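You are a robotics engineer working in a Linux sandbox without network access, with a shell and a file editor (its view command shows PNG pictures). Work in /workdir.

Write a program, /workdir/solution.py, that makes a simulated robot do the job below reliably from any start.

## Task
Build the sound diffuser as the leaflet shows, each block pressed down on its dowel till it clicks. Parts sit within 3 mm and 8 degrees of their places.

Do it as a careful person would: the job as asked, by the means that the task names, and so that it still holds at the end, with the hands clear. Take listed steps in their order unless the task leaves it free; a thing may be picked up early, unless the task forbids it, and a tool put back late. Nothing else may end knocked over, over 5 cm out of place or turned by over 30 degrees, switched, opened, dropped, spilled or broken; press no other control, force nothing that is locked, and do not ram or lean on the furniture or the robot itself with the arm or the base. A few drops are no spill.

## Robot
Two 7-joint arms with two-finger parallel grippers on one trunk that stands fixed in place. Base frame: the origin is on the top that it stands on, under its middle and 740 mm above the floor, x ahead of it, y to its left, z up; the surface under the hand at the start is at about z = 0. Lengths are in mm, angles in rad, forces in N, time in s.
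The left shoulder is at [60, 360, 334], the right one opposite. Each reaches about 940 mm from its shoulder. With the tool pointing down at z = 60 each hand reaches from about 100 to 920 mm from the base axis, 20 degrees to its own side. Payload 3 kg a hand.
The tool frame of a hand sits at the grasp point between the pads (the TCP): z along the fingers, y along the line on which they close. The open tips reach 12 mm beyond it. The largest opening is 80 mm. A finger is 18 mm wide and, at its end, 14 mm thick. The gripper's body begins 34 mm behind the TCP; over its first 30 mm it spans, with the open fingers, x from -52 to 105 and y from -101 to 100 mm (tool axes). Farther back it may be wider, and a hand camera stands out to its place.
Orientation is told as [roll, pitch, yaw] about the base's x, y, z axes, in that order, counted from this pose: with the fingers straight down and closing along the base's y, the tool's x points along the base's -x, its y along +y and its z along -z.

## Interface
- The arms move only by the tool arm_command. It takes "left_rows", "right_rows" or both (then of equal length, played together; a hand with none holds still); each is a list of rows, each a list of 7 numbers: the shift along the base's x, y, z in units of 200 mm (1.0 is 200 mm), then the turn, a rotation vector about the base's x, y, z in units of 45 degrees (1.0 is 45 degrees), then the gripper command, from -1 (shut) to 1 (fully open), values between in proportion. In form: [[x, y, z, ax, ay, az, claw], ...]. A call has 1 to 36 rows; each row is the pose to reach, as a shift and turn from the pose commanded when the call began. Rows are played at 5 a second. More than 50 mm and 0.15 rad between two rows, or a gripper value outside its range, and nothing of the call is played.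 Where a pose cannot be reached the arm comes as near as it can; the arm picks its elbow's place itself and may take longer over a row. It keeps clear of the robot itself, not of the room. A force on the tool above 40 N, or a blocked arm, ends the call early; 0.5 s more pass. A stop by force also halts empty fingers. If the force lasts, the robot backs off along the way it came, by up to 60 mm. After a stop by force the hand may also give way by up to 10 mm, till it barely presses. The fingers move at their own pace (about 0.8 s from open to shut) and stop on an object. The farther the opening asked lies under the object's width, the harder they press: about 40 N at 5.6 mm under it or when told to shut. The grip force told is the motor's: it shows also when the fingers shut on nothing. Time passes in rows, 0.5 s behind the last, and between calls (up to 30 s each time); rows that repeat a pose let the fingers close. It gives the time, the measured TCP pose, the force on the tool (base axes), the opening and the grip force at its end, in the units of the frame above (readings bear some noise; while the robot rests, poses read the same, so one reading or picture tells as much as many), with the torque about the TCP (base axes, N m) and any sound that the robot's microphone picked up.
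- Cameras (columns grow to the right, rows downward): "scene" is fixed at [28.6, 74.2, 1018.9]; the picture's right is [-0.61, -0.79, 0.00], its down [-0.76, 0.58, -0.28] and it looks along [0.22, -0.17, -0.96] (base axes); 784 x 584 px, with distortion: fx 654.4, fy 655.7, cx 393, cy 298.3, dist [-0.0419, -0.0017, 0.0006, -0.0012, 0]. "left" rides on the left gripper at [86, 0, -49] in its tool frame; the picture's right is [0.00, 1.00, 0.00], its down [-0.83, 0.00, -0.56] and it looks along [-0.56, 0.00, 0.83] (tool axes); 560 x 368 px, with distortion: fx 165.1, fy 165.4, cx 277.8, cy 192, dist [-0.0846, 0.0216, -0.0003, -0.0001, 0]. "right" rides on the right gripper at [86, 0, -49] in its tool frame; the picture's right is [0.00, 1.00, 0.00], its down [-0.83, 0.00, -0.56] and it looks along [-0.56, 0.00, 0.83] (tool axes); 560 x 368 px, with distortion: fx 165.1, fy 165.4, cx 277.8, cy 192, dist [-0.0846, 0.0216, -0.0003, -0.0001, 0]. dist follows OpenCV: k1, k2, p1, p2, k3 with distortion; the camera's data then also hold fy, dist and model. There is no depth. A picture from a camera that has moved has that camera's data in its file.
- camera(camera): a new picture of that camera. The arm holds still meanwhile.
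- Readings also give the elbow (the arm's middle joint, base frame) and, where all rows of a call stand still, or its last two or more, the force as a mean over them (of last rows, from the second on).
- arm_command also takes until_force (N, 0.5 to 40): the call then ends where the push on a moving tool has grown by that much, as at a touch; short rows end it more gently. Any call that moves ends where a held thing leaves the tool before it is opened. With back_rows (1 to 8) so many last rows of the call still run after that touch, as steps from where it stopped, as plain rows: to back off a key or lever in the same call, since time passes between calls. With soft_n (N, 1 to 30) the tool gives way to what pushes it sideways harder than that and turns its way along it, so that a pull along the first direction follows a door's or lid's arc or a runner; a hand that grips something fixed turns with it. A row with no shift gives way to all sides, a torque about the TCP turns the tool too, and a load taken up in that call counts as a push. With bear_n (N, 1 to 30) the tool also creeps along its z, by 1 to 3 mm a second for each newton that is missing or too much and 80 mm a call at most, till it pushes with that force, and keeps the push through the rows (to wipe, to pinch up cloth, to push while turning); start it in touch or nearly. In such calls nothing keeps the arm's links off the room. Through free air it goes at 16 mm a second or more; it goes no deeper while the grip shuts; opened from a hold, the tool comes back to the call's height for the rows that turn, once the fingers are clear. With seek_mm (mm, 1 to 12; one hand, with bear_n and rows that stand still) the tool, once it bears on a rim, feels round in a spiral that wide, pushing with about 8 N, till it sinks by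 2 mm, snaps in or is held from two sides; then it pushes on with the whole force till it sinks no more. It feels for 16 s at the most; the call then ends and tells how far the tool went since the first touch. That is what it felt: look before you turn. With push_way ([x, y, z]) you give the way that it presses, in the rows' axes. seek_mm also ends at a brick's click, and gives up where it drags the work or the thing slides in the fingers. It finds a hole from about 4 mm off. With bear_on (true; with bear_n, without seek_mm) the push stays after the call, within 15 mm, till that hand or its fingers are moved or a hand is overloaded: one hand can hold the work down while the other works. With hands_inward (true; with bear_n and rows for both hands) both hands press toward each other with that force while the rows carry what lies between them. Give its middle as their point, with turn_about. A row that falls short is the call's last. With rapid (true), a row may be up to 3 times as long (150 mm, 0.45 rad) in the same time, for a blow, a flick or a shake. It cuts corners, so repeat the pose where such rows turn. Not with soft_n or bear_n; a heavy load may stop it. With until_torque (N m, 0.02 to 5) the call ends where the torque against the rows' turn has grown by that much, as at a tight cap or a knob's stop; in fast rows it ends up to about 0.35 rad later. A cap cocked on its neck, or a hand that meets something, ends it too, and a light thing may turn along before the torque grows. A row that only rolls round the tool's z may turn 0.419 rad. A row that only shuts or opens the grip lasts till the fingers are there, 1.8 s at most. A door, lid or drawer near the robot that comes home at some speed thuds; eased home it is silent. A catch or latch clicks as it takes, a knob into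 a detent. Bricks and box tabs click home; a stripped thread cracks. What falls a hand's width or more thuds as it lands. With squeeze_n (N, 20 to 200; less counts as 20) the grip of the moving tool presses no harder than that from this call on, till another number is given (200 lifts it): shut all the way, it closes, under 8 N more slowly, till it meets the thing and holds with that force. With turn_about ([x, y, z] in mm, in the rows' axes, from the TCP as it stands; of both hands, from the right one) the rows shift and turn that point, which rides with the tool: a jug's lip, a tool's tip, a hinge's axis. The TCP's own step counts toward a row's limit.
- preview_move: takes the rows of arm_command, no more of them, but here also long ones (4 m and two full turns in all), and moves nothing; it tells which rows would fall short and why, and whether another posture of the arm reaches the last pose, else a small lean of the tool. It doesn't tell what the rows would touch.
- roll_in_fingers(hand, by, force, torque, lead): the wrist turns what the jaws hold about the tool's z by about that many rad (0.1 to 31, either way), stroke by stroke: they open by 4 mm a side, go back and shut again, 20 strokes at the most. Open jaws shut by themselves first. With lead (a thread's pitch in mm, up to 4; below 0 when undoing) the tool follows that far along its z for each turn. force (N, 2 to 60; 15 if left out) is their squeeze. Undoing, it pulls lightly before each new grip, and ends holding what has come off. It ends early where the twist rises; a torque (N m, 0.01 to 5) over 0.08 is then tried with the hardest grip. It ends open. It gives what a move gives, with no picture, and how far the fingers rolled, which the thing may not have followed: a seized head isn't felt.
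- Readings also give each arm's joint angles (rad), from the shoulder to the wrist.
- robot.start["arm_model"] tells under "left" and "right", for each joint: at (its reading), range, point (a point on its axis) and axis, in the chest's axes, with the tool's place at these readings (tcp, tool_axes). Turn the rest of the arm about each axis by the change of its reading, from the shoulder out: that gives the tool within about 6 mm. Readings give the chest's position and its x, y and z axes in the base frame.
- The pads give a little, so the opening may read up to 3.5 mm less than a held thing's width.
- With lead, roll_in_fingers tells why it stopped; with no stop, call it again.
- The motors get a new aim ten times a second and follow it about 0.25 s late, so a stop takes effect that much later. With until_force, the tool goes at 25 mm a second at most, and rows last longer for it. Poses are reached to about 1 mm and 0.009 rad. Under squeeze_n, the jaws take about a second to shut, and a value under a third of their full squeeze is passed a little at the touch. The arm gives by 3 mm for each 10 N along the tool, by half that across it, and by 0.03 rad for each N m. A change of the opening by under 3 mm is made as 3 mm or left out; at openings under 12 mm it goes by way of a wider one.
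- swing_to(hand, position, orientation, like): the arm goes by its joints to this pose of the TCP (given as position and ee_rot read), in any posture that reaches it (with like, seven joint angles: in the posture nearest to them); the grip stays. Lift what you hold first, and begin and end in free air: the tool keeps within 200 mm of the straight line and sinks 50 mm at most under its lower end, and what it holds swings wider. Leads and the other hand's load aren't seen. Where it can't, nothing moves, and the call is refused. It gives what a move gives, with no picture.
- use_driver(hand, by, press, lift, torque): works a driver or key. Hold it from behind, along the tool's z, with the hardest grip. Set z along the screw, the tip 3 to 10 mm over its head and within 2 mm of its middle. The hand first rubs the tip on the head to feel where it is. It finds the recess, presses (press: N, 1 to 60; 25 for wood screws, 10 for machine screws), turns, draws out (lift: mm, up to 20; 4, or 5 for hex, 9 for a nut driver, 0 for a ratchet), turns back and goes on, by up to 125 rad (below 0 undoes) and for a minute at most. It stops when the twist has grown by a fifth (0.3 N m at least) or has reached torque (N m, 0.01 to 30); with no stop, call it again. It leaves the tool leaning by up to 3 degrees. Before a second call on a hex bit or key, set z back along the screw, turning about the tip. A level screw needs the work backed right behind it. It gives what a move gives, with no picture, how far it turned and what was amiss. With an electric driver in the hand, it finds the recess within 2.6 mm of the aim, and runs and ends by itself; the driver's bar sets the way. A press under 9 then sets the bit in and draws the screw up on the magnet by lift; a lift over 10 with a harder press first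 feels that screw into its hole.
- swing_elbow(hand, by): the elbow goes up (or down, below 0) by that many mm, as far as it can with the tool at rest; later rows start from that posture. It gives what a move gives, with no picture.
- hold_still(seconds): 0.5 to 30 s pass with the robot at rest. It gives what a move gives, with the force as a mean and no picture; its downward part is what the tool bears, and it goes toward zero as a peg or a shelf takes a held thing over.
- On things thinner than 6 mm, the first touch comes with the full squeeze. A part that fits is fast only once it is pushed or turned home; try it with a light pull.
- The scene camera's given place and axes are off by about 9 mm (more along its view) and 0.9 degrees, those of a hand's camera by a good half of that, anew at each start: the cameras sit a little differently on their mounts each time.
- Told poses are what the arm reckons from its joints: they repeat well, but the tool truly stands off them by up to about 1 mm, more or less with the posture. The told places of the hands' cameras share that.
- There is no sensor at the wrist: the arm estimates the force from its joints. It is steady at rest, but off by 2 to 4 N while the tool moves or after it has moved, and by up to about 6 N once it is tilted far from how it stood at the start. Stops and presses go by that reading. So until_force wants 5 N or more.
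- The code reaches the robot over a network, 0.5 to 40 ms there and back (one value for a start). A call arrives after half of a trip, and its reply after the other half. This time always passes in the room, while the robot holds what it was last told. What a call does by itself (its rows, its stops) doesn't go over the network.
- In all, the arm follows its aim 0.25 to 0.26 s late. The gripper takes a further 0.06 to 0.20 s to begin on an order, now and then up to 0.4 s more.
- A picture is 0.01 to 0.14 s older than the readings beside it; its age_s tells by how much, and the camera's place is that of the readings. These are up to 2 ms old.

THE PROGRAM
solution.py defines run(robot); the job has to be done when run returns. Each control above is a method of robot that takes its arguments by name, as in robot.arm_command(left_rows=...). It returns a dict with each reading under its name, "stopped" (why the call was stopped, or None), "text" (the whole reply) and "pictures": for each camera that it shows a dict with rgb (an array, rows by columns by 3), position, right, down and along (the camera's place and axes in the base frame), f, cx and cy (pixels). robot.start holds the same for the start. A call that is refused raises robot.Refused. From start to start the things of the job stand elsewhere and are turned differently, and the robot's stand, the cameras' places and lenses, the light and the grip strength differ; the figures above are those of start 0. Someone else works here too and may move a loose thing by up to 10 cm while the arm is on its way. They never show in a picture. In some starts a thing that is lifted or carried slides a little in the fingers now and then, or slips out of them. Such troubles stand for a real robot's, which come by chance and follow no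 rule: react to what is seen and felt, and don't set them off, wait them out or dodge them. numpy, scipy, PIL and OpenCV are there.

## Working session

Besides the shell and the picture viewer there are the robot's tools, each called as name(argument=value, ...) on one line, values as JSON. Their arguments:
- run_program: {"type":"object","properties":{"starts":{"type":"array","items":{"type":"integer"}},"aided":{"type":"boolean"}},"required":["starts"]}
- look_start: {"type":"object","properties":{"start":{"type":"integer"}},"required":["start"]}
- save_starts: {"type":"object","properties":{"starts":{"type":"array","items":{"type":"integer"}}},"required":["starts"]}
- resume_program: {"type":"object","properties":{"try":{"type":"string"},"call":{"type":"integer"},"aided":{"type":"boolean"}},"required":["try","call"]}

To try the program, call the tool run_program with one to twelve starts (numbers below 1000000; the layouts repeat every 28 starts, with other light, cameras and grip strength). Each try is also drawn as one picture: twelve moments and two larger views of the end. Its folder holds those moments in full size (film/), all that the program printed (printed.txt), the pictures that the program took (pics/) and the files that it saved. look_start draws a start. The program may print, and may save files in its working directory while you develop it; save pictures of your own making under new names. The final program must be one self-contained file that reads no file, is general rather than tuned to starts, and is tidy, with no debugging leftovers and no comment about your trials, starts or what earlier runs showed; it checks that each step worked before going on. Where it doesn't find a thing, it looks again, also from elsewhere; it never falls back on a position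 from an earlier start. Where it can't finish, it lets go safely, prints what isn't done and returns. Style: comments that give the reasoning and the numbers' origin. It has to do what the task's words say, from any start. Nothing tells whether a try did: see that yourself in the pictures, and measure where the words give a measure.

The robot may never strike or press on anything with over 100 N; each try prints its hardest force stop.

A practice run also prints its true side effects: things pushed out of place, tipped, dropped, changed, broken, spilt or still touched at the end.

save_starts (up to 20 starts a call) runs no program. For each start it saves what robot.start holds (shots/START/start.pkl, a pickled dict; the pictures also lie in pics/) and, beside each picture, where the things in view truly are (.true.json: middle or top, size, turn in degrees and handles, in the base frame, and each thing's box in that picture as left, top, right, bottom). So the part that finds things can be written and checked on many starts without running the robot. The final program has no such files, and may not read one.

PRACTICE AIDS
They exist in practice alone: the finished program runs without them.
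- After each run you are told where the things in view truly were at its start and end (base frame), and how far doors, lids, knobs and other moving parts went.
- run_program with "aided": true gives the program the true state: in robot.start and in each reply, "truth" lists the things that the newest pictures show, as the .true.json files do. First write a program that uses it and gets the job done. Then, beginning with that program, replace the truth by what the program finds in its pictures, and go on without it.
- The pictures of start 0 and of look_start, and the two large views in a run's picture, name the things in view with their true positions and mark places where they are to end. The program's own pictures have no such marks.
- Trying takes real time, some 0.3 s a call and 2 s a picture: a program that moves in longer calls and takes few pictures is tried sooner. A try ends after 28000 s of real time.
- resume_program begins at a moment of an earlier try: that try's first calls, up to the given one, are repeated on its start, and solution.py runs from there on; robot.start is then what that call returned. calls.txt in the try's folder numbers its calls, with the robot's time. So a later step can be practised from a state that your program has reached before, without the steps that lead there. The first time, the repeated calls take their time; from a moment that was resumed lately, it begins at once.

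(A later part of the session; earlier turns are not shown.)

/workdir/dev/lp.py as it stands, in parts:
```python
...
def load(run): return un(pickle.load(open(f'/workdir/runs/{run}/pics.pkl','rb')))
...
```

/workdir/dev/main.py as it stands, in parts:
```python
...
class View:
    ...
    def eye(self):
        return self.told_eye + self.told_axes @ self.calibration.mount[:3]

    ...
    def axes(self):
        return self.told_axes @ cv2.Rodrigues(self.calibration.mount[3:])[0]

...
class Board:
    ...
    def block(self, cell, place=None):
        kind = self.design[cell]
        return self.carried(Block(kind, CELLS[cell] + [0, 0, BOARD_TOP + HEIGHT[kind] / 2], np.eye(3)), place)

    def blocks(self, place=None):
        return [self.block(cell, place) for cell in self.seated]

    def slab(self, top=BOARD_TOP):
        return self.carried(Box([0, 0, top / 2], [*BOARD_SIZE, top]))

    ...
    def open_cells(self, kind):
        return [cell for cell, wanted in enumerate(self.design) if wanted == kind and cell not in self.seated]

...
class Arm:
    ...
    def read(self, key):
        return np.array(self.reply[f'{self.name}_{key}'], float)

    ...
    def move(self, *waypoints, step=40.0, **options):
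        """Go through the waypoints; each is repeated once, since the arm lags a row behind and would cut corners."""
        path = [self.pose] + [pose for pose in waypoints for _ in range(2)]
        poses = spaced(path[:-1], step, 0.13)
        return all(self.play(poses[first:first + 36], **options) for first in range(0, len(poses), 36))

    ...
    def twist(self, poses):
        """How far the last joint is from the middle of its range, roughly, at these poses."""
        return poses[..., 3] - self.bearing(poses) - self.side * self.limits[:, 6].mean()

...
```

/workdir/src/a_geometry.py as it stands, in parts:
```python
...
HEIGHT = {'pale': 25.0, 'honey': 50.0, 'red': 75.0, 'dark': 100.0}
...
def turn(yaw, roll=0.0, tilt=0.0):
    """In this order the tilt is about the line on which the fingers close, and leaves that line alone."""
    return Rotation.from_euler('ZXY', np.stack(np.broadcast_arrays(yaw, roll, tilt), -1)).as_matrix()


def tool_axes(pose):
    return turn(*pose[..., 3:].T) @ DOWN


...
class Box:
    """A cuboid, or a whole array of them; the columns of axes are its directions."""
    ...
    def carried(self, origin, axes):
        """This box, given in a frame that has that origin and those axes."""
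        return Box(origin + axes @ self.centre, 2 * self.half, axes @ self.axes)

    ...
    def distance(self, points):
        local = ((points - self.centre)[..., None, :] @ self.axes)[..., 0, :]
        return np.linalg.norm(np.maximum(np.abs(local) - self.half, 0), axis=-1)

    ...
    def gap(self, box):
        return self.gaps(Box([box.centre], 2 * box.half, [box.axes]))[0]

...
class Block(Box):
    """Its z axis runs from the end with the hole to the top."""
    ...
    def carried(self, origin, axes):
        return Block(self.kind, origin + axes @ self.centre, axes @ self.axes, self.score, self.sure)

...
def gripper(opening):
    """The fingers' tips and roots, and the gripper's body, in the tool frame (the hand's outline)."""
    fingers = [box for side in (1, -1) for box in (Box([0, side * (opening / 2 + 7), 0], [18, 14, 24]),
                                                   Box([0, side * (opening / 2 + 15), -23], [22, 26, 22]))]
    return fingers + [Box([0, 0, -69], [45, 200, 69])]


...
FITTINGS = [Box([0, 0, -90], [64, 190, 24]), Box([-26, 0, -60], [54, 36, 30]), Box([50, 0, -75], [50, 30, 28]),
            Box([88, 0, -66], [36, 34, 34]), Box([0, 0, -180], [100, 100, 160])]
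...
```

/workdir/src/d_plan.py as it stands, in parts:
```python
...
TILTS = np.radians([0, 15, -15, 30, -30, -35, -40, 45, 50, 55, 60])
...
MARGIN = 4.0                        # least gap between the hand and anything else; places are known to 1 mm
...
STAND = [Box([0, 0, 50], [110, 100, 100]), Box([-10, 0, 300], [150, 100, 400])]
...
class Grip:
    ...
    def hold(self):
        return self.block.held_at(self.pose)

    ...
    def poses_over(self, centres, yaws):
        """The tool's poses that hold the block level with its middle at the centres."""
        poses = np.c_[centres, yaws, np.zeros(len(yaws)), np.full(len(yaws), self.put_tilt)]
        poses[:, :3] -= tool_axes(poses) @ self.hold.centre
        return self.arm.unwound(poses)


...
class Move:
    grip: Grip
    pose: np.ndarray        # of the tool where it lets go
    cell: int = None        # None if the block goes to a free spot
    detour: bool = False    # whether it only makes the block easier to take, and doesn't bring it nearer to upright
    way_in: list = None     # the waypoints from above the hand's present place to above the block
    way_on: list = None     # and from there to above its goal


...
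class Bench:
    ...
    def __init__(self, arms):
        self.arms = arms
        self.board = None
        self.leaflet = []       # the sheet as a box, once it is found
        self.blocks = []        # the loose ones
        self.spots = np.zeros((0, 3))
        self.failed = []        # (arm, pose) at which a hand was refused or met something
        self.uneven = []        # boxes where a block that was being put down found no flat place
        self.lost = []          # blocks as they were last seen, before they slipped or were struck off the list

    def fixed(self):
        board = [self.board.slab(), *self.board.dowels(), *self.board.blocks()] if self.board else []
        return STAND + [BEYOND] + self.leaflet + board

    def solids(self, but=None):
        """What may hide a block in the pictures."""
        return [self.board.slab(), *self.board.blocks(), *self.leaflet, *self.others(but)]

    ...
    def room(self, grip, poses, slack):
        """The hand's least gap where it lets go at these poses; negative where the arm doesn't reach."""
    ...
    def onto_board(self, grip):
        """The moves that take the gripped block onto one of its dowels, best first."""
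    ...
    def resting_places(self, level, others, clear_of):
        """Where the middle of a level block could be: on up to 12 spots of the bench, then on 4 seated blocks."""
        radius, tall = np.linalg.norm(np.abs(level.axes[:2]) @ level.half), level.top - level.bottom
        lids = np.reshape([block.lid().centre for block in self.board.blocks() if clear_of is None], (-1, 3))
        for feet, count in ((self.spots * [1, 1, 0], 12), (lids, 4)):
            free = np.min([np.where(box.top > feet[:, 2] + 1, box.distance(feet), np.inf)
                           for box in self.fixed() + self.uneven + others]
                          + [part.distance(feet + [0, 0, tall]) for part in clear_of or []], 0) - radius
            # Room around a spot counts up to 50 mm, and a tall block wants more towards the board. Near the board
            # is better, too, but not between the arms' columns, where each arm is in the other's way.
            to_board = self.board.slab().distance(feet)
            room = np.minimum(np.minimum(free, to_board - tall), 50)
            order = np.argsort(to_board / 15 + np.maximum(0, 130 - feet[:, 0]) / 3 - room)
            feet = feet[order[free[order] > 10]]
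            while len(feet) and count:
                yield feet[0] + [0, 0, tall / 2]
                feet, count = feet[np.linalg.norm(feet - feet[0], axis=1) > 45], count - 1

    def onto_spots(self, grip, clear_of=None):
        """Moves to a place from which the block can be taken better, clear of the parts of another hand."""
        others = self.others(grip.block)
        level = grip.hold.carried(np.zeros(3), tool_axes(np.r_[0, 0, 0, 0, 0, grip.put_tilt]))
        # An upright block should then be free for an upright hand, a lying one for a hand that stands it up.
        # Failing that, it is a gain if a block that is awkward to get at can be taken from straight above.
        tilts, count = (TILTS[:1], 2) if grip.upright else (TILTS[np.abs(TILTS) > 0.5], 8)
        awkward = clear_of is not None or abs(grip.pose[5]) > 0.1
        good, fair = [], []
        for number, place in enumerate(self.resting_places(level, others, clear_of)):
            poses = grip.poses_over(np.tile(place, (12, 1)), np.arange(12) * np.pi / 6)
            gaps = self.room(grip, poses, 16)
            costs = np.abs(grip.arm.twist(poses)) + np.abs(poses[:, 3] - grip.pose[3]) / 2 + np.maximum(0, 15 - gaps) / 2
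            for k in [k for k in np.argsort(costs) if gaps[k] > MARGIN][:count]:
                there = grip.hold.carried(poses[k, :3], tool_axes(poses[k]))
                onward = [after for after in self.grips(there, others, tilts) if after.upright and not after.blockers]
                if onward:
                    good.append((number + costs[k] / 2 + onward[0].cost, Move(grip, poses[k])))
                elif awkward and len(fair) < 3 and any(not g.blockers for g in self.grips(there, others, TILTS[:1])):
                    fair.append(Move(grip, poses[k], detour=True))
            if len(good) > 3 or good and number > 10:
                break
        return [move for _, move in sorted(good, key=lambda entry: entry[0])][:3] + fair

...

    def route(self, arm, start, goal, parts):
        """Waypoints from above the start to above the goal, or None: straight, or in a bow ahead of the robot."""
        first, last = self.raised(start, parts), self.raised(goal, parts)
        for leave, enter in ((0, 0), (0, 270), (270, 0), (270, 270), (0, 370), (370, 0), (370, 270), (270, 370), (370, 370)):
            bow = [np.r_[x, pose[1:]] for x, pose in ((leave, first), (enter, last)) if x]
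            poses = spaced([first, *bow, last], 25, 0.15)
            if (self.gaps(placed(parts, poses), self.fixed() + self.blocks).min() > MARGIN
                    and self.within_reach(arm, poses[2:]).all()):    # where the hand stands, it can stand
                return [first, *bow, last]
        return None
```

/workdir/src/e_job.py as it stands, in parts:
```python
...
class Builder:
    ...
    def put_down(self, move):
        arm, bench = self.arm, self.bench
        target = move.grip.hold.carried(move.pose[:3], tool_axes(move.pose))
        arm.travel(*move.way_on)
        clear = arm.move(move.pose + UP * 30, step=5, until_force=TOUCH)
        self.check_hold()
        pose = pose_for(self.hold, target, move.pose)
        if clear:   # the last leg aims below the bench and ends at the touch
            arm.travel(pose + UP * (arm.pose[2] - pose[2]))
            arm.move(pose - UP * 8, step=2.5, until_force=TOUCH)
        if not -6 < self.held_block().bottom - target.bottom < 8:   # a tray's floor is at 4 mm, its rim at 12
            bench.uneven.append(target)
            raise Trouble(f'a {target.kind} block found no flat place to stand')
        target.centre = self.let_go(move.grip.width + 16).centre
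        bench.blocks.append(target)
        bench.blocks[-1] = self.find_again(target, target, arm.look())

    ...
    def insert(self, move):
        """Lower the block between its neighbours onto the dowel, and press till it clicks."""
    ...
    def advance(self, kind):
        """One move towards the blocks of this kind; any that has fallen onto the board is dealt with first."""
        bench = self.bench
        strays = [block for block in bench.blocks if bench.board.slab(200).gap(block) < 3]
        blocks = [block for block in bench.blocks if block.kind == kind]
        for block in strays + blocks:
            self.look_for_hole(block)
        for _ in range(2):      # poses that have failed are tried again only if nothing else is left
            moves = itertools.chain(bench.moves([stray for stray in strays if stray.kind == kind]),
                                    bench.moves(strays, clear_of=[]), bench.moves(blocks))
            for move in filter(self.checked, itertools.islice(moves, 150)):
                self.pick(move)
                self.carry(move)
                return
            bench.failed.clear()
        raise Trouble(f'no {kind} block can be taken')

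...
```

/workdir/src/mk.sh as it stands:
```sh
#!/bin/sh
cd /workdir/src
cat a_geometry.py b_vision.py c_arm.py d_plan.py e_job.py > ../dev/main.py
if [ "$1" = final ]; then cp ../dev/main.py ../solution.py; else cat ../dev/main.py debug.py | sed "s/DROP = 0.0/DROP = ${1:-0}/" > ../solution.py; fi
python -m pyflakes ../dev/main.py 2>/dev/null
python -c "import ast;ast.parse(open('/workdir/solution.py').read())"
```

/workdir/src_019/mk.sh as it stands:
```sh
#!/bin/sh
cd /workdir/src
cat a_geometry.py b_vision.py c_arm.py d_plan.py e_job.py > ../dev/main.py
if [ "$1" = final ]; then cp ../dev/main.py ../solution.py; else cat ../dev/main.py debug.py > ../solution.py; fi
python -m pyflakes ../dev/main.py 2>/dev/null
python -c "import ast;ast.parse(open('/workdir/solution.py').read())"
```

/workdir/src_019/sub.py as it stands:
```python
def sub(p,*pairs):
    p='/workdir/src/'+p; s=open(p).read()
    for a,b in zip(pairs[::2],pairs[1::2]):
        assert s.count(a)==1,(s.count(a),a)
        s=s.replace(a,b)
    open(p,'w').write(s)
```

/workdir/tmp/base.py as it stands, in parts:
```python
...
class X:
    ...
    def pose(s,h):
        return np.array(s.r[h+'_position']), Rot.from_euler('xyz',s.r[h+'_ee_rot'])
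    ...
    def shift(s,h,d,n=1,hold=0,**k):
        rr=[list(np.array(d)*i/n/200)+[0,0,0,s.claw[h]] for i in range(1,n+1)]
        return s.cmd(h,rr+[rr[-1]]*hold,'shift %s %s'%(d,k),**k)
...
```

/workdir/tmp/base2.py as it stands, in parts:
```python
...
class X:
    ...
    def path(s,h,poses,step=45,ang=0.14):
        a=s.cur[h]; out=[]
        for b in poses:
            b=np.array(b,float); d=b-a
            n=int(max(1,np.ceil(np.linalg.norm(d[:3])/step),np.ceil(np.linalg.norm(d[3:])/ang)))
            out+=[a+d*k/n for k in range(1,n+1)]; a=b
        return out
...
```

```bash
cd /workdir/src; cat > /tmp/e6.py <<'E'
import sys; sys.path.insert(0,'/workdir/src')
from sub import sub
s=open('/workdir/src/d_plan.py').read()
a=s.index("    def onto_spots("); b=s.index("    def route(")
s=s[:a]+'''    def onto_spots(self, grip, clear_of=None, to_stand=False):
        """Moves to a place where the block is free for an upright hand, or for one that is to stand it up."""
        others = self.others(grip.block)
        level = grip.hold.carried(np.zeros(3), tool_axes(np.r_[0, 0, 0, 0, 0, grip.put_tilt]))
        tilts, count = (TILTS[np.abs(TILTS) > 0.5], 8) if to_stand else (TILTS[:1], 2)
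        moves = []
        for number, place in enumerate(self.resting_places(level, others, clear_of)):
            poses = grip.poses_over(np.tile(place, (12, 1)), np.arange(12) * np.pi / 6)
            gaps = self.room(grip, poses, 16)
            costs = np.abs(grip.arm.twist(poses)) + np.abs(poses[:, 3] - grip.pose[3]) / 2 + np.maximum(0, 15 - gaps) / 2
            for k in [k for k in np.argsort(costs) if gaps[k] > MARGIN][:count]:
                there = grip.hold.carried(poses[k, :3], tool_axes(poses[k]))
                onward = [g.cost for g in self.grips(there, others, tilts) if g.upright >= to_stand and not g.blockers]
                if onward:
                    moves.append((number + costs[k] / 2 + onward[0], Move(grip, poses[k])))
            if len(moves) > 3 or moves and number > 10:
                break
        return [move for _, move in sorted(moves, key=lambda entry: entry[0])][:3]

    def moves(self, blocks, clear_of=None, depth=2):
        """The moves that bring one of the blocks nearer to its dowel, best first.

        With clear_of, a list of boxes, the blocks are only to be put aside, where they don't meet those.
        """
        aside = clear_of is not None
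        grips = [grip for block in blocks for grip in self.grips(block, self.others(block))]
        # A block that needs a second grip anyway goes first, while the board beside it is still low.
        easy = {grip.block for grip in grips if grip.rank == 0}
        free = sorted((grip for grip in grips if not grip.blockers),    # and changing arms takes time
                      key=lambda g: (g.block in easy, g.rank, g.cost + 2 * (g.arm.facing is not None)))
        searched = []
        for grip in free:
            sort = grip.arm, grip.block, grip.put_tilt, grip.upright
            if grip.rank == 0 and not aside:
                yield from self.onto_board(grip)
            elif searched.count(sort) < 2:
                searched.append(sort)
                yield from self.onto_spots(grip, clear_of, to_stand=not grip.upright and not aside)
        # Failing that, it is a gain to bring a block that is awkward to get at into the open,
        plain = {grip.block for grip in free if abs(grip.pose[5]) < 0.1 and grip.put_tilt == 0}
        for grip in [grip for grip in free if grip.block not in plain and not aside][:4]:
            yield from self.onto_spots(grip)
        # or to take away the blocks that are in the hand's way.
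        cleared = []
        for grip in sorted(grips, key=lambda g: (len(g.blockers) + g.rank, g.cost)):
            if depth and grip.blockers and grip.blockers not in cleared and len(cleared) < 4:
                cleared.append(grip.blockers)
                hand = [part.carried(grip.pose[:3], tool_axes(grip.pose)) for part in gripper(grip.opening) + FITTINGS]
                yield from self.moves(grip.blockers, hand, depth - 1)

'''+s[b:]
open('/workdir/src/d_plan.py','w').write(s)
sub('d_plan.py',"""    detour: bool = False    # whether it only makes the block easier to take, and doesn't bring it nearer to upright
""","")
E
python /tmp/e6.py; ./mk.sh 0.4; cd ../dev; cat > mc.py <<'E'
from o1 import *
import copy
def builder(state):
    B=Builder(Fake); b=B.bench; b.board,b.leaflet,b.blocks,b.spots=copy.deepcopy(state[:4])
    for a in B.arms: a.can_follow=lambda w:True; a.facing=0
    def use(arm,work=None):
        if arm is not B.arm: B.arms[0].facing=B.arms[1].facing=0; arm.facing=None; B.arm=arm; arm.pose=np.array([420,arm.side*560,400,arm.side*.5,0,0])
    B.use=use; B.look_for_hole=lambda b:0; B.txt=[]
    def carry(m):
        g=m.grip; b.blocks.remove(g.block); d='%s%s(%d,%d)%d'%(g.arm.name[0].upper(),g.block.kind[0],*g.block.centre[:2],round(np.degrees(g.pose[5])))
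        if m.cell is None:
            n=g.hold.carried(m.pose[:3],tool_axes(m.pose)); b.blocks.append(n); B.txt.append(d+'>(%d,%d%s)%d%s'%(*n.centre[:2],'^'*int(n.bottom>20),round(np.degrees(m.pose[5])),'' if g.upright else 'L'))
            if g.block is B.track: B.track=n
        else:
            b.board.seated.add(m.cell); B.txt.append(d)
            if g.block is B.track: B.track=None
        g.arm.pose=m.way_on[-1]
    B.pick=lambda m:0; B.carry=carry; B.track=None
    def shove(m):
        n=m.block.carried(m.shift,np.eye(3)); b.blocks=b.others(m.block)+[n]; B.txt.append('DRAG%s'%m.shift[:2].round())
        if m.block is B.track: B.track=n
    B.shove=shove
    return B
def kind_of(B): return next((k for k in HEIGHT if B.bench.board.open_cells(k)),None)
def states(s):
    f=f'../data/states{s}.pkl'
    if os.path.exists(f): return pickle.load(open(f,'rb'))
    B=builder(pickle.load(open(f'../data/bench/{s}.pkl','rb'))); b=B.bench; out=[]
    while kind_of(B) and len(out)<30:
        out.append(copy.deepcopy((b.board,b.leaflet,b.blocks,b.spots)))
        try: B.advance(kind_of(B))
        except Trouble: print('STUCK'); break
    print(s,len(out),*[t for t in B.txt if '>' in t],flush=True); pickle.dump(out,open(f,'wb')); return out
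def case(s,seed):
    S=states(s); rng=np.random.default_rng([s,seed]); B=builder(S[rng.integers(len(S))]); b=B.bench; kind=kind_of(B)
    blk=rng.choice([x for x in b.blocks if x.kind==kind]); b.blocks.remove(blk)
    while True:
        tilt=rng.choice([0,np.pi/2,np.pi],p=[.45,.3,.25] if kind=='pale' else [.15,.75,.1])
        xy=blk.centre[:2]+(b.board.place[:2]-blk.centre[:2])*rng.uniform(0,1)+rng.normal(0,45,2)
        n=Block(kind,[*xy,0],turn(rng.uniform(0,6.3),0,tilt),sure=2); n.centre[2]=2-n.bottom
        under=[o for o in b.board.blocks()+[b.board.slab(34)] if o.gap(Box(n.centre,n.half*2+400*(np.abs(n.axes[2])>.9),n.axes))<0]
        if under:
            top=max(o.top for o in under)
            if not any(o.top>top-1 and o.distance(np.r_[xy,top-1])<3 for o in under): continue
            n.centre[2]+=top-2+.2
        if all(o.gap(n)>0 for o in b.solids()+STAND) and all(np.linalg.norm(xy-a.shoulder[:2])>135 for a in B.arms): break
    b.blocks.append(n); B.track=n
    return B,n
if __name__=='__main__':
  for s in map(int,sys.argv[2:]):
    for seed in range(*map(int,sys.argv[1].split(':'))):
        B,n=case(s,seed); t=time.time(); res='ok'; k=len(B.bench.board.seated)
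        while B.track is not None:
            if len(B.txt)>10: res='LOOP'; break
            try: B.advance(kind_of(B))
            except Trouble: res='STUCK' ; break
        print(s,seed,res,n.kind,n.centre.round(),'ULD'[int(round(1-n.axes[2,2]))],k,'%ds'%(time.time()-t),*B.txt,flush=True)
E
(nohup python mc.py 0:20 4 0 3 > /tmp/mc1.txt 2>&1 &); (nohup python mc.py 0:20 5 1 6 > /tmp/mc2.txt 2>&1 &) ; sleep 420; cat /tmp/mc1.txt /tmp/mc2.txt
```

```text
4 23 Lr(285,-325)0>(464,-296)0 Lp(210,-325)-15>(104,-116)-15 Rh(61,89)-30>(226,-77^)-30L Rh(226,-77)50>(128,148)-40 Lr(285,-400)0>(56,-128)0
4 0 ok red [  22. -108.   21.] L 11 3s Lr(22,-108)-30>(127,148)60 Lr(464,-296)0 Rr(127,148)0
4 1 ok honey [ 243. -325.   21.] L 6 18s Rh(289,271)0 Rh(291,196)0 Lr(285,-400)0>(56,-128)0 Lh(243,-325)15>(341,3^)15L Lh(341,3)-30>(452,292)60 Lh(452,292)-15
4 2 ok honey [205. -11.  53.] L 4 5s Rh(204,-11)50>(128,148)-40 Rh(128,148)0
4 3 STUCK pale [114. -44.  14.] U 3 1s
4 4 ok honey [241. 346.  21.] L 4 20s Rh(241,345)0>(226,-77^)0L Rh(226,-77)-35>(548,-356)55 Rh(128,148)0 Rh(548,-356)0
4 5 ok pale [148. -88.  14.] U 2 1s Lp(147,-87)0
4 6 LOOP honey [269. 269.  21.] L 4 118s Rh(269,269)0>(116,-32)0L Rh(116,-32)-15>(116,-32)-15L Rh(116,-32)-15>(116,-32)-15L Rh(116,-32)-15>(116,-32)-15L Rh(116,-32)-15>(116,-32)-15L Rh(116,-32)-15>(116,-32)-15L Rh(116,-32)-15>(116,-32)-15L Rh(116,-32)-15>(116,-32)-15L Rh(116,-32)-15>(116,-32)-15L Rh(116,-32)-15>(116,-32)-15L Rh(116,-32)-15>(116,-32)-15L
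4 7 ok dark [ 281. -262.   21.] L 14 12s Ld(281,-262)0>(248,-392)0L Rd(248,-392)-30>(464,-308)60 Rd(464,-308)0
4 8 ok pale [ 147. -199.   14.] U 3 0s Lp(147,-198)0
4 9 ok pale [288. -22.  47.] U 0 0s Rp(287,-22)0
4 10 ok dark [ 340. -221.   52.] U 15 3s Ld(369,123)0 Ld(339,-220)0
4 11 ok dark [ 327. -267.   52.] D 14 11s Rd(327,-266)-40>(342,-35^)50L Rd(342,-35)-30>(464,-308)60 Rd(464,-308)0
4 12 ok pale [ 207. -146.   47.] U 3 0s Lp(207,-145)0
4 13 ok pale [ 303. -151.   58.] U 3 0s Rp(302,-151)0
4 14 ok dark [ 214. -138.   89.] L 15 11s Ld(214,-138)0>(342,-35^)0L Ld(342,-35)-30>(284,196)60 Ld(369,123)0 Ld(284,196)15
4 15 ok pale [270.   7.  64.] L 1 4s Rp(269,6)-40>(464,-296)50 Rp(464,-296)0
4 16 ok red [ 333. -154.   89.] L 10 5s Rr(332,-153)-30>(236,160)60 Rr(360,-250)0 Rr(236,160)0
4 17 ok honey [278. -72.  59.] U 6 0s Rh(278,-72)0
4 18 ok red [ 477. -252.   21.] L 12 9s Rr(476,-251)0>(224,124)0L Rr(224,124)-30>(236,160)60 Rr(236,160)0
4 19 ok dark [323. -12. 114.] L 13 19s Ld(323,-12)50>(235,184)-40 Ld(366,198)0 Ld(364,273)0 Ld(360,-326)0 Ld(235,184)15
0 23 Lr(285,-325)0>(464,-284)0 Lp(209,-325)-15>(80,-128)-15 Rh(130,97)0>(524,-368)0L Rh(524,-368)-30>(524,-368)60 Lr(284,-401)0>(548,316)0
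0 0 ok dark [ 361. -412.   21.] L 14 6s Rd(360,-412)-30>(464,-284)60 Rd(464,-284)0
0 1 ok honey [ 201. -162.   53.] L 8 2s Rh(201,-162)50>(128,172)-40 Rh(128,172)0
0 2 ok dark [ 311. -273.   21.] L 17 6s Ld(311,-272)0>(236,-284)0L Ld(236,-284)-30>(452,-296)60 Ld(452,-296)0
0 3 ok honey [ 253. -314.   21.] L 7 12s Lh(253,-313)0>(325,4^)0L Lh(325,4)50>(128,172)-40 Rh(128,172)0
5 22 Lr(285,-325)0>(500,148)0 Lp(210,-325)-15>(512,255)-15 Rh(234,102)50>(128,148)-40 Lr(285,-400)0>(464,244)0
5 0 ok red [489. 304.  21.] L 10 19s Lr(488,303)0>(488,172)0L Lr(488,172)-30>(127,172)60 Lr(291,118)0 Lr(359,-249)0 Rr(127,172)-15
5 1 STUCK pale [ 203. -202.   15.] D 2 1s Rp(215,193)0
5 2 STUCK dark [318.  74.  21.] L 13 9s Ld(366,268)0 Ld(365,119)0 Ld(360,-325)0 Ld(360,-400)-15
5 3 ok dark [ 378. -378.   52.] U 17 0s Rd(377,-378)-15
5 4 ok red [ 330. -125.  108.] U 11 0s Rr(329,-125)0
5 5 ok honey [ 216. -121.   53.] L 8 17s Lh(216,-120)0>(476,292)0L Lh(476,292)-30>(512,256)60 Lh(512,256)0
5 6 ok pale [305.  11.  47.] U 0 0s Rp(305,10)0
5 7 ok honey [268. -87.  59.] U 4 0s Rh(268,-87)0
5 8 ok honey [264. -92.  53.] L 7 3s Rh(263,-92)-30>(80,136)60 Rh(80,136)0
5 9 ok dark [ 317. -121.  114.] L 16 2s Ld(316,-121)-30>(500,148)60 Ld(500,148)0
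5 10 ok honey [260. -59.  59.] D 5 10s Rh(259,-58)-35>(210,-23^)55L Rh(210,-23)-30>(80,136)60 Rh(80,136)0
5 11 ok honey [317. 295.  21.] L 4 29s Rh(316,294)30>(288,-139^)30L Rh(288,-139)-30>(68,-164)60 Rh(128,148)0 Lh(285,-250)0 Lh(68,-164)0
5 12 ok dark [276. -91. 139.] L 17 2s Ld(275,-91)-30>(500,148)60 Ld(500,148)0
5 13 ok red [ 314. -146.   89.] L 12 2s Lr(313,-145)50>(248,-308)-40 Lr(248,-308)0
5 14 ok honey [ 294. -340.   21.] L 5 15s Lh(285,-250)0 Rh(291,269)0 Rh(290,194)15 Rr(359,-249)0>(128,172)0 Rd(360,-325)15>(464,244)15 Rh(293,-339)55>(212,184)-35 Rh(212,184)15
5 15 ok dark [257. -70. 170.] D 16 11s Rd(256,-69)-35>(356,160)55L Rd(356,160)-30>(500,148)60 Rd(360,-400)15 Rd(500,148)15
5 16 ok red [ 396. -227.   21.] L 12 6s Rd(360,-325)15>(500,148)15 Lr(396,-226)30>(236,-272)30L Lr(236,-272)-30>(248,-308)60 Lr(248,-308)0
5 17 ok red [539. 151.  21.] L 9 17s Lr(539,150)0>(326,16^)0L Lr(326,16)50>(128,172)-40 Lr(291,118)0 Lr(464,244)0 Lr(359,-249)0 Rr(128,172)-15
5 18 ok pale [254. -79.  47.] U 3 0s Rp(253,-79)0
5 19 ok honey [269. 210.  21.] L 6 20s Rh(291,269)15 Lr(285,-400)0>(464,244)0 Lh(210,-400)-15 Ld(366,268)0>(260,-320)0 Rh(268,209)15>(128,148)15L Rh(128,148)-30>(80,136)60 Rh(80,136)-15
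1 23 Lr(285,-324)0>(464,-320)0 Lp(210,-325)-15>(104,-152)-15 Rh(40,149)50>(128,160)-40 Rd(360,194)0>(464,280)0 Lr(285,-400)0>(548,316)0
1 0 ok honey [ 253. -254.   21.] L 7 17s Lh(253,-253)0>(464,280)0L Lh(464,280)-30>(464,280)60 Lh(464,280)0
1 1 ok honey [294. -90.  59.] U 7 0s Rh(294,-90)0
1 2 ok red [ 337. -256.   21.] L 9 17s Lr(337,-256)-15>(248,-260)-15L Lr(248,-260)-30>(128,160)60 Lr(285,121)0 Lr(548,316)0 Rr(464,-320)0 Rr(128,160)-15
1 3 ok honey [289. -36.  53.] L 7 4s Lh(289,-35)-30>(464,280)60 Lh(464,280)0
1 4 ok honey [ 243. -143.   59.] U 8 1s Rh(242,-142)15
1 5 ok dark [ 318. -260.   21.] L 13 19s Ld(360,271)0 Ld(360,120)0 Ld(464,280)0 Ld(360,-327)0 Ld(318,-260)0>(248,-308)0L Ld(248,-308)-30>(440,-320)60 Ld(440,-320)15
1 6 ok red [312. -69. 108.] D 11 8s Rr(311,-68)-35>(341,-109^)55L Rr(341,-109)-30>(128,160)60 Rr(464,-320)0 Rr(128,160)-15
1 7 ok red [281. -63.  89.] L 12 1s Lr(280,-63)-30>(128,160)60 Rr(128,160)0
1 8 ok pale [ 186. -101.   47.] D 1 8s Rp(185,-100)-30>(305,-150^)60L Lp(305,-150)-35>(464,280)55 Lp(464,280)0
1 9 ok honey [ 138. -236.   21.] L 4 31s Rh(40,149)50>(128,160)-40 Rh(138,-236)50>(305,-150^)50L Rh(305,-150)50>(548,-380)-40 Rh(128,160)0 Lh(285,-250)0 Rh(548,-380)0
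1 10 ok pale [ 176. -240.   14.] U 3 0s Lp(176,-239)0
1 11 ok dark [ 389. -386.   21.] L 15 5s Rd(389,-386)-30>(440,-320)60 Rd(440,-320)0
1 12 ok dark [365. 122.  21.] L 15 13s Ld(365,122)0>(524,292)0L Ld(524,292)-30>(284,196)60 Ld(360,271)0 Ld(284,196)15
1 13 ok honey [ 264. -175.   59.] U 4 0s Rh(263,-174)15
1 14 ok dark [363.  91.  21.] L 15 5s Rd(363,90)50>(356,196)-40 Rd(356,196)0
```

```bash
cd /workdir/dev; cat > s3.py <<'E'
from mc import *
B,n=case(int(sys.argv[1]),int(sys.argv[2])); b=B.bench
for _ in range(int(sys.argv[3])): B.advance(kind_of(B))
print(B.txt); blk=B.track
G=b.grips(blk,b.others(blk)); seen=set()
for g in G:
    key=(g.arm.name,round(g.put_tilt,2),g.upright,len(g.blockers))
    if key in seen: continue
    seen.add(key); M=b.onto_spots(g) if g.upright and not g.blockers else []
    print(key,g.pose,[(m.pose,b.route(g.arm,g.pose,m.pose,gripper(g.width)+FITTINGS+[g.hold]) is not None) for m in M])
E
python s3.py 4 6 1; grep -h -v " ok " /tmp/mc1.txt /tmp/mc2.txt | cut -c1-200
```

```text
['Rh(269,269)0>(116,-32)0L']
('right', np.float64(-0.26), np.False_, 0) [116.8 -32.   31.8   3.1  -0.   -0.3] []
('left', np.float64(-0.26), np.False_, 0) [116.8 -32.   31.8  -3.1  -0.   -0.3] []
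('right', np.float64(0.0), np.False_, 0) [125.  -32.   31.9   3.1  -0.   -0. ] []
('left', np.float64(0.0), np.False_, 0) [125.  -32.   31.9  -3.1  -0.   -0. ] []
('right', np.float64(0.79), np.False_, 0) [118.1 -32.   37.1  -0.    0.    0.8] []
('left', np.float64(0.79), np.False_, 0) [118.1 -32.   37.1  -0.    0.    0.8] []
('right', np.float64(0.87), np.False_, 0) [118.2 -32.   36.9  -0.    0.    0.9] []
('left', np.float64(0.87), np.False_, 0) [118.2 -32.   36.9  -0.    0.    0.9] []
('left', np.float64(0.96), np.True_, 0) [116.  -54.7  37.4  -4.7   0.   -0.6] [(array([  98.4, -128. ,   47.7,    0. ,    0. ,    1. ]), True), (array([  95.9, -137.2,   47.7,   -0.5,    0. ,    1. ]), True), (array([461.2, 307.9,  47.7,   1. ,   0. ,   1. ]), True)]
4 23 Lr(285,-325)0>(464,-296)0 Lp(210,-325)-15>(104,-116)-15 Rh(61,89)-30>(226,-77^)-30L Rh(226,-77)50>(128,148)-40 Lr(285,-400)0>(56,-128)0
4 3 STUCK pale [114. -44.  14.] U 3 1s
4 6 LOOP honey [269. 269.  21.] L 4 118s Rh(269,269)0>(116,-32)0L Rh(116,-32)-15>(116,-32)-15L Rh(116,-32)-15>(116,-32)-15L Rh(116,-32)-15>(116,-32)-15L Rh(116,-32)-15>(116,-32)-15L Rh(116,-32)-15>(11
0 23 Lr(285,-325)0>(464,-284)0 Lp(209,-325)-15>(80,-128)-15 Rh(130,97)0>(524,-368)0L Rh(524,-368)-30>(524,-368)60 Lr(284,-401)0>(548,316)0
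5 22 Lr(285,-325)0>(500,148)0 Lp(210,-325)-15>(512,255)-15 Rh(234,102)50>(128,148)-40 Lr(285,-400)0>(464,244)0
5 1 STUCK pale [ 203. -202.   15.] D 2 1s Rp(215,193)0
5 2 STUCK dark [318.  74.  21.] L 13 9s Ld(366,268)0 Ld(365,119)0 Ld(360,-325)0 Ld(360,-400)-15
1 23 Lr(285,-324)0>(464,-320)0 Lp(210,-325)-15>(104,-152)-15 Rh(40,149)50>(128,160)-40 Rd(360,194)0>(464,280)0 Lr(285,-400)0>(548,316)0
```

```bash
cd /workdir/src; cat > /tmp/e7.py <<'E'
import sys; sys.path.insert(0,'/workdir/src')
from sub import sub
sub('d_plan.py',"self.resting_places(level, others, clear_of)):","self.resting_places(level, others + [grip.block] * to_stand, clear_of)):",
"        self.uneven = []        # boxes where a block that was being put down found no flat place","        self.shunned = []       # boxes where a block found no flat place to rest, or could not be stood up",
"self.fixed() + self.uneven + others]","self.fixed() + self.shunned + others]")
sub('e_job.py',"bench.uneven.append(target)","bench.shunned.append(target)",
"""        target.centre = self.let_go""","""        bench.shunned += [move.grip.block] * (not move.grip.upright)
        target.centre = self.let_go""",
"""            bench.failed.clear()
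""","""            bench.failed, bench.shunned = [], []
""")
E
python /tmp/e7.py; ./mk.sh 0.4; cd ../dev; sed -i "s/            if g.block is B.track: B.track=n/            b.shunned+=[g.block]*(not g.upright)\n&/" mc.py; grep -n shunned mc.py
```

```text
13:            b.shunned+=[g.block]*(not g.upright)
```

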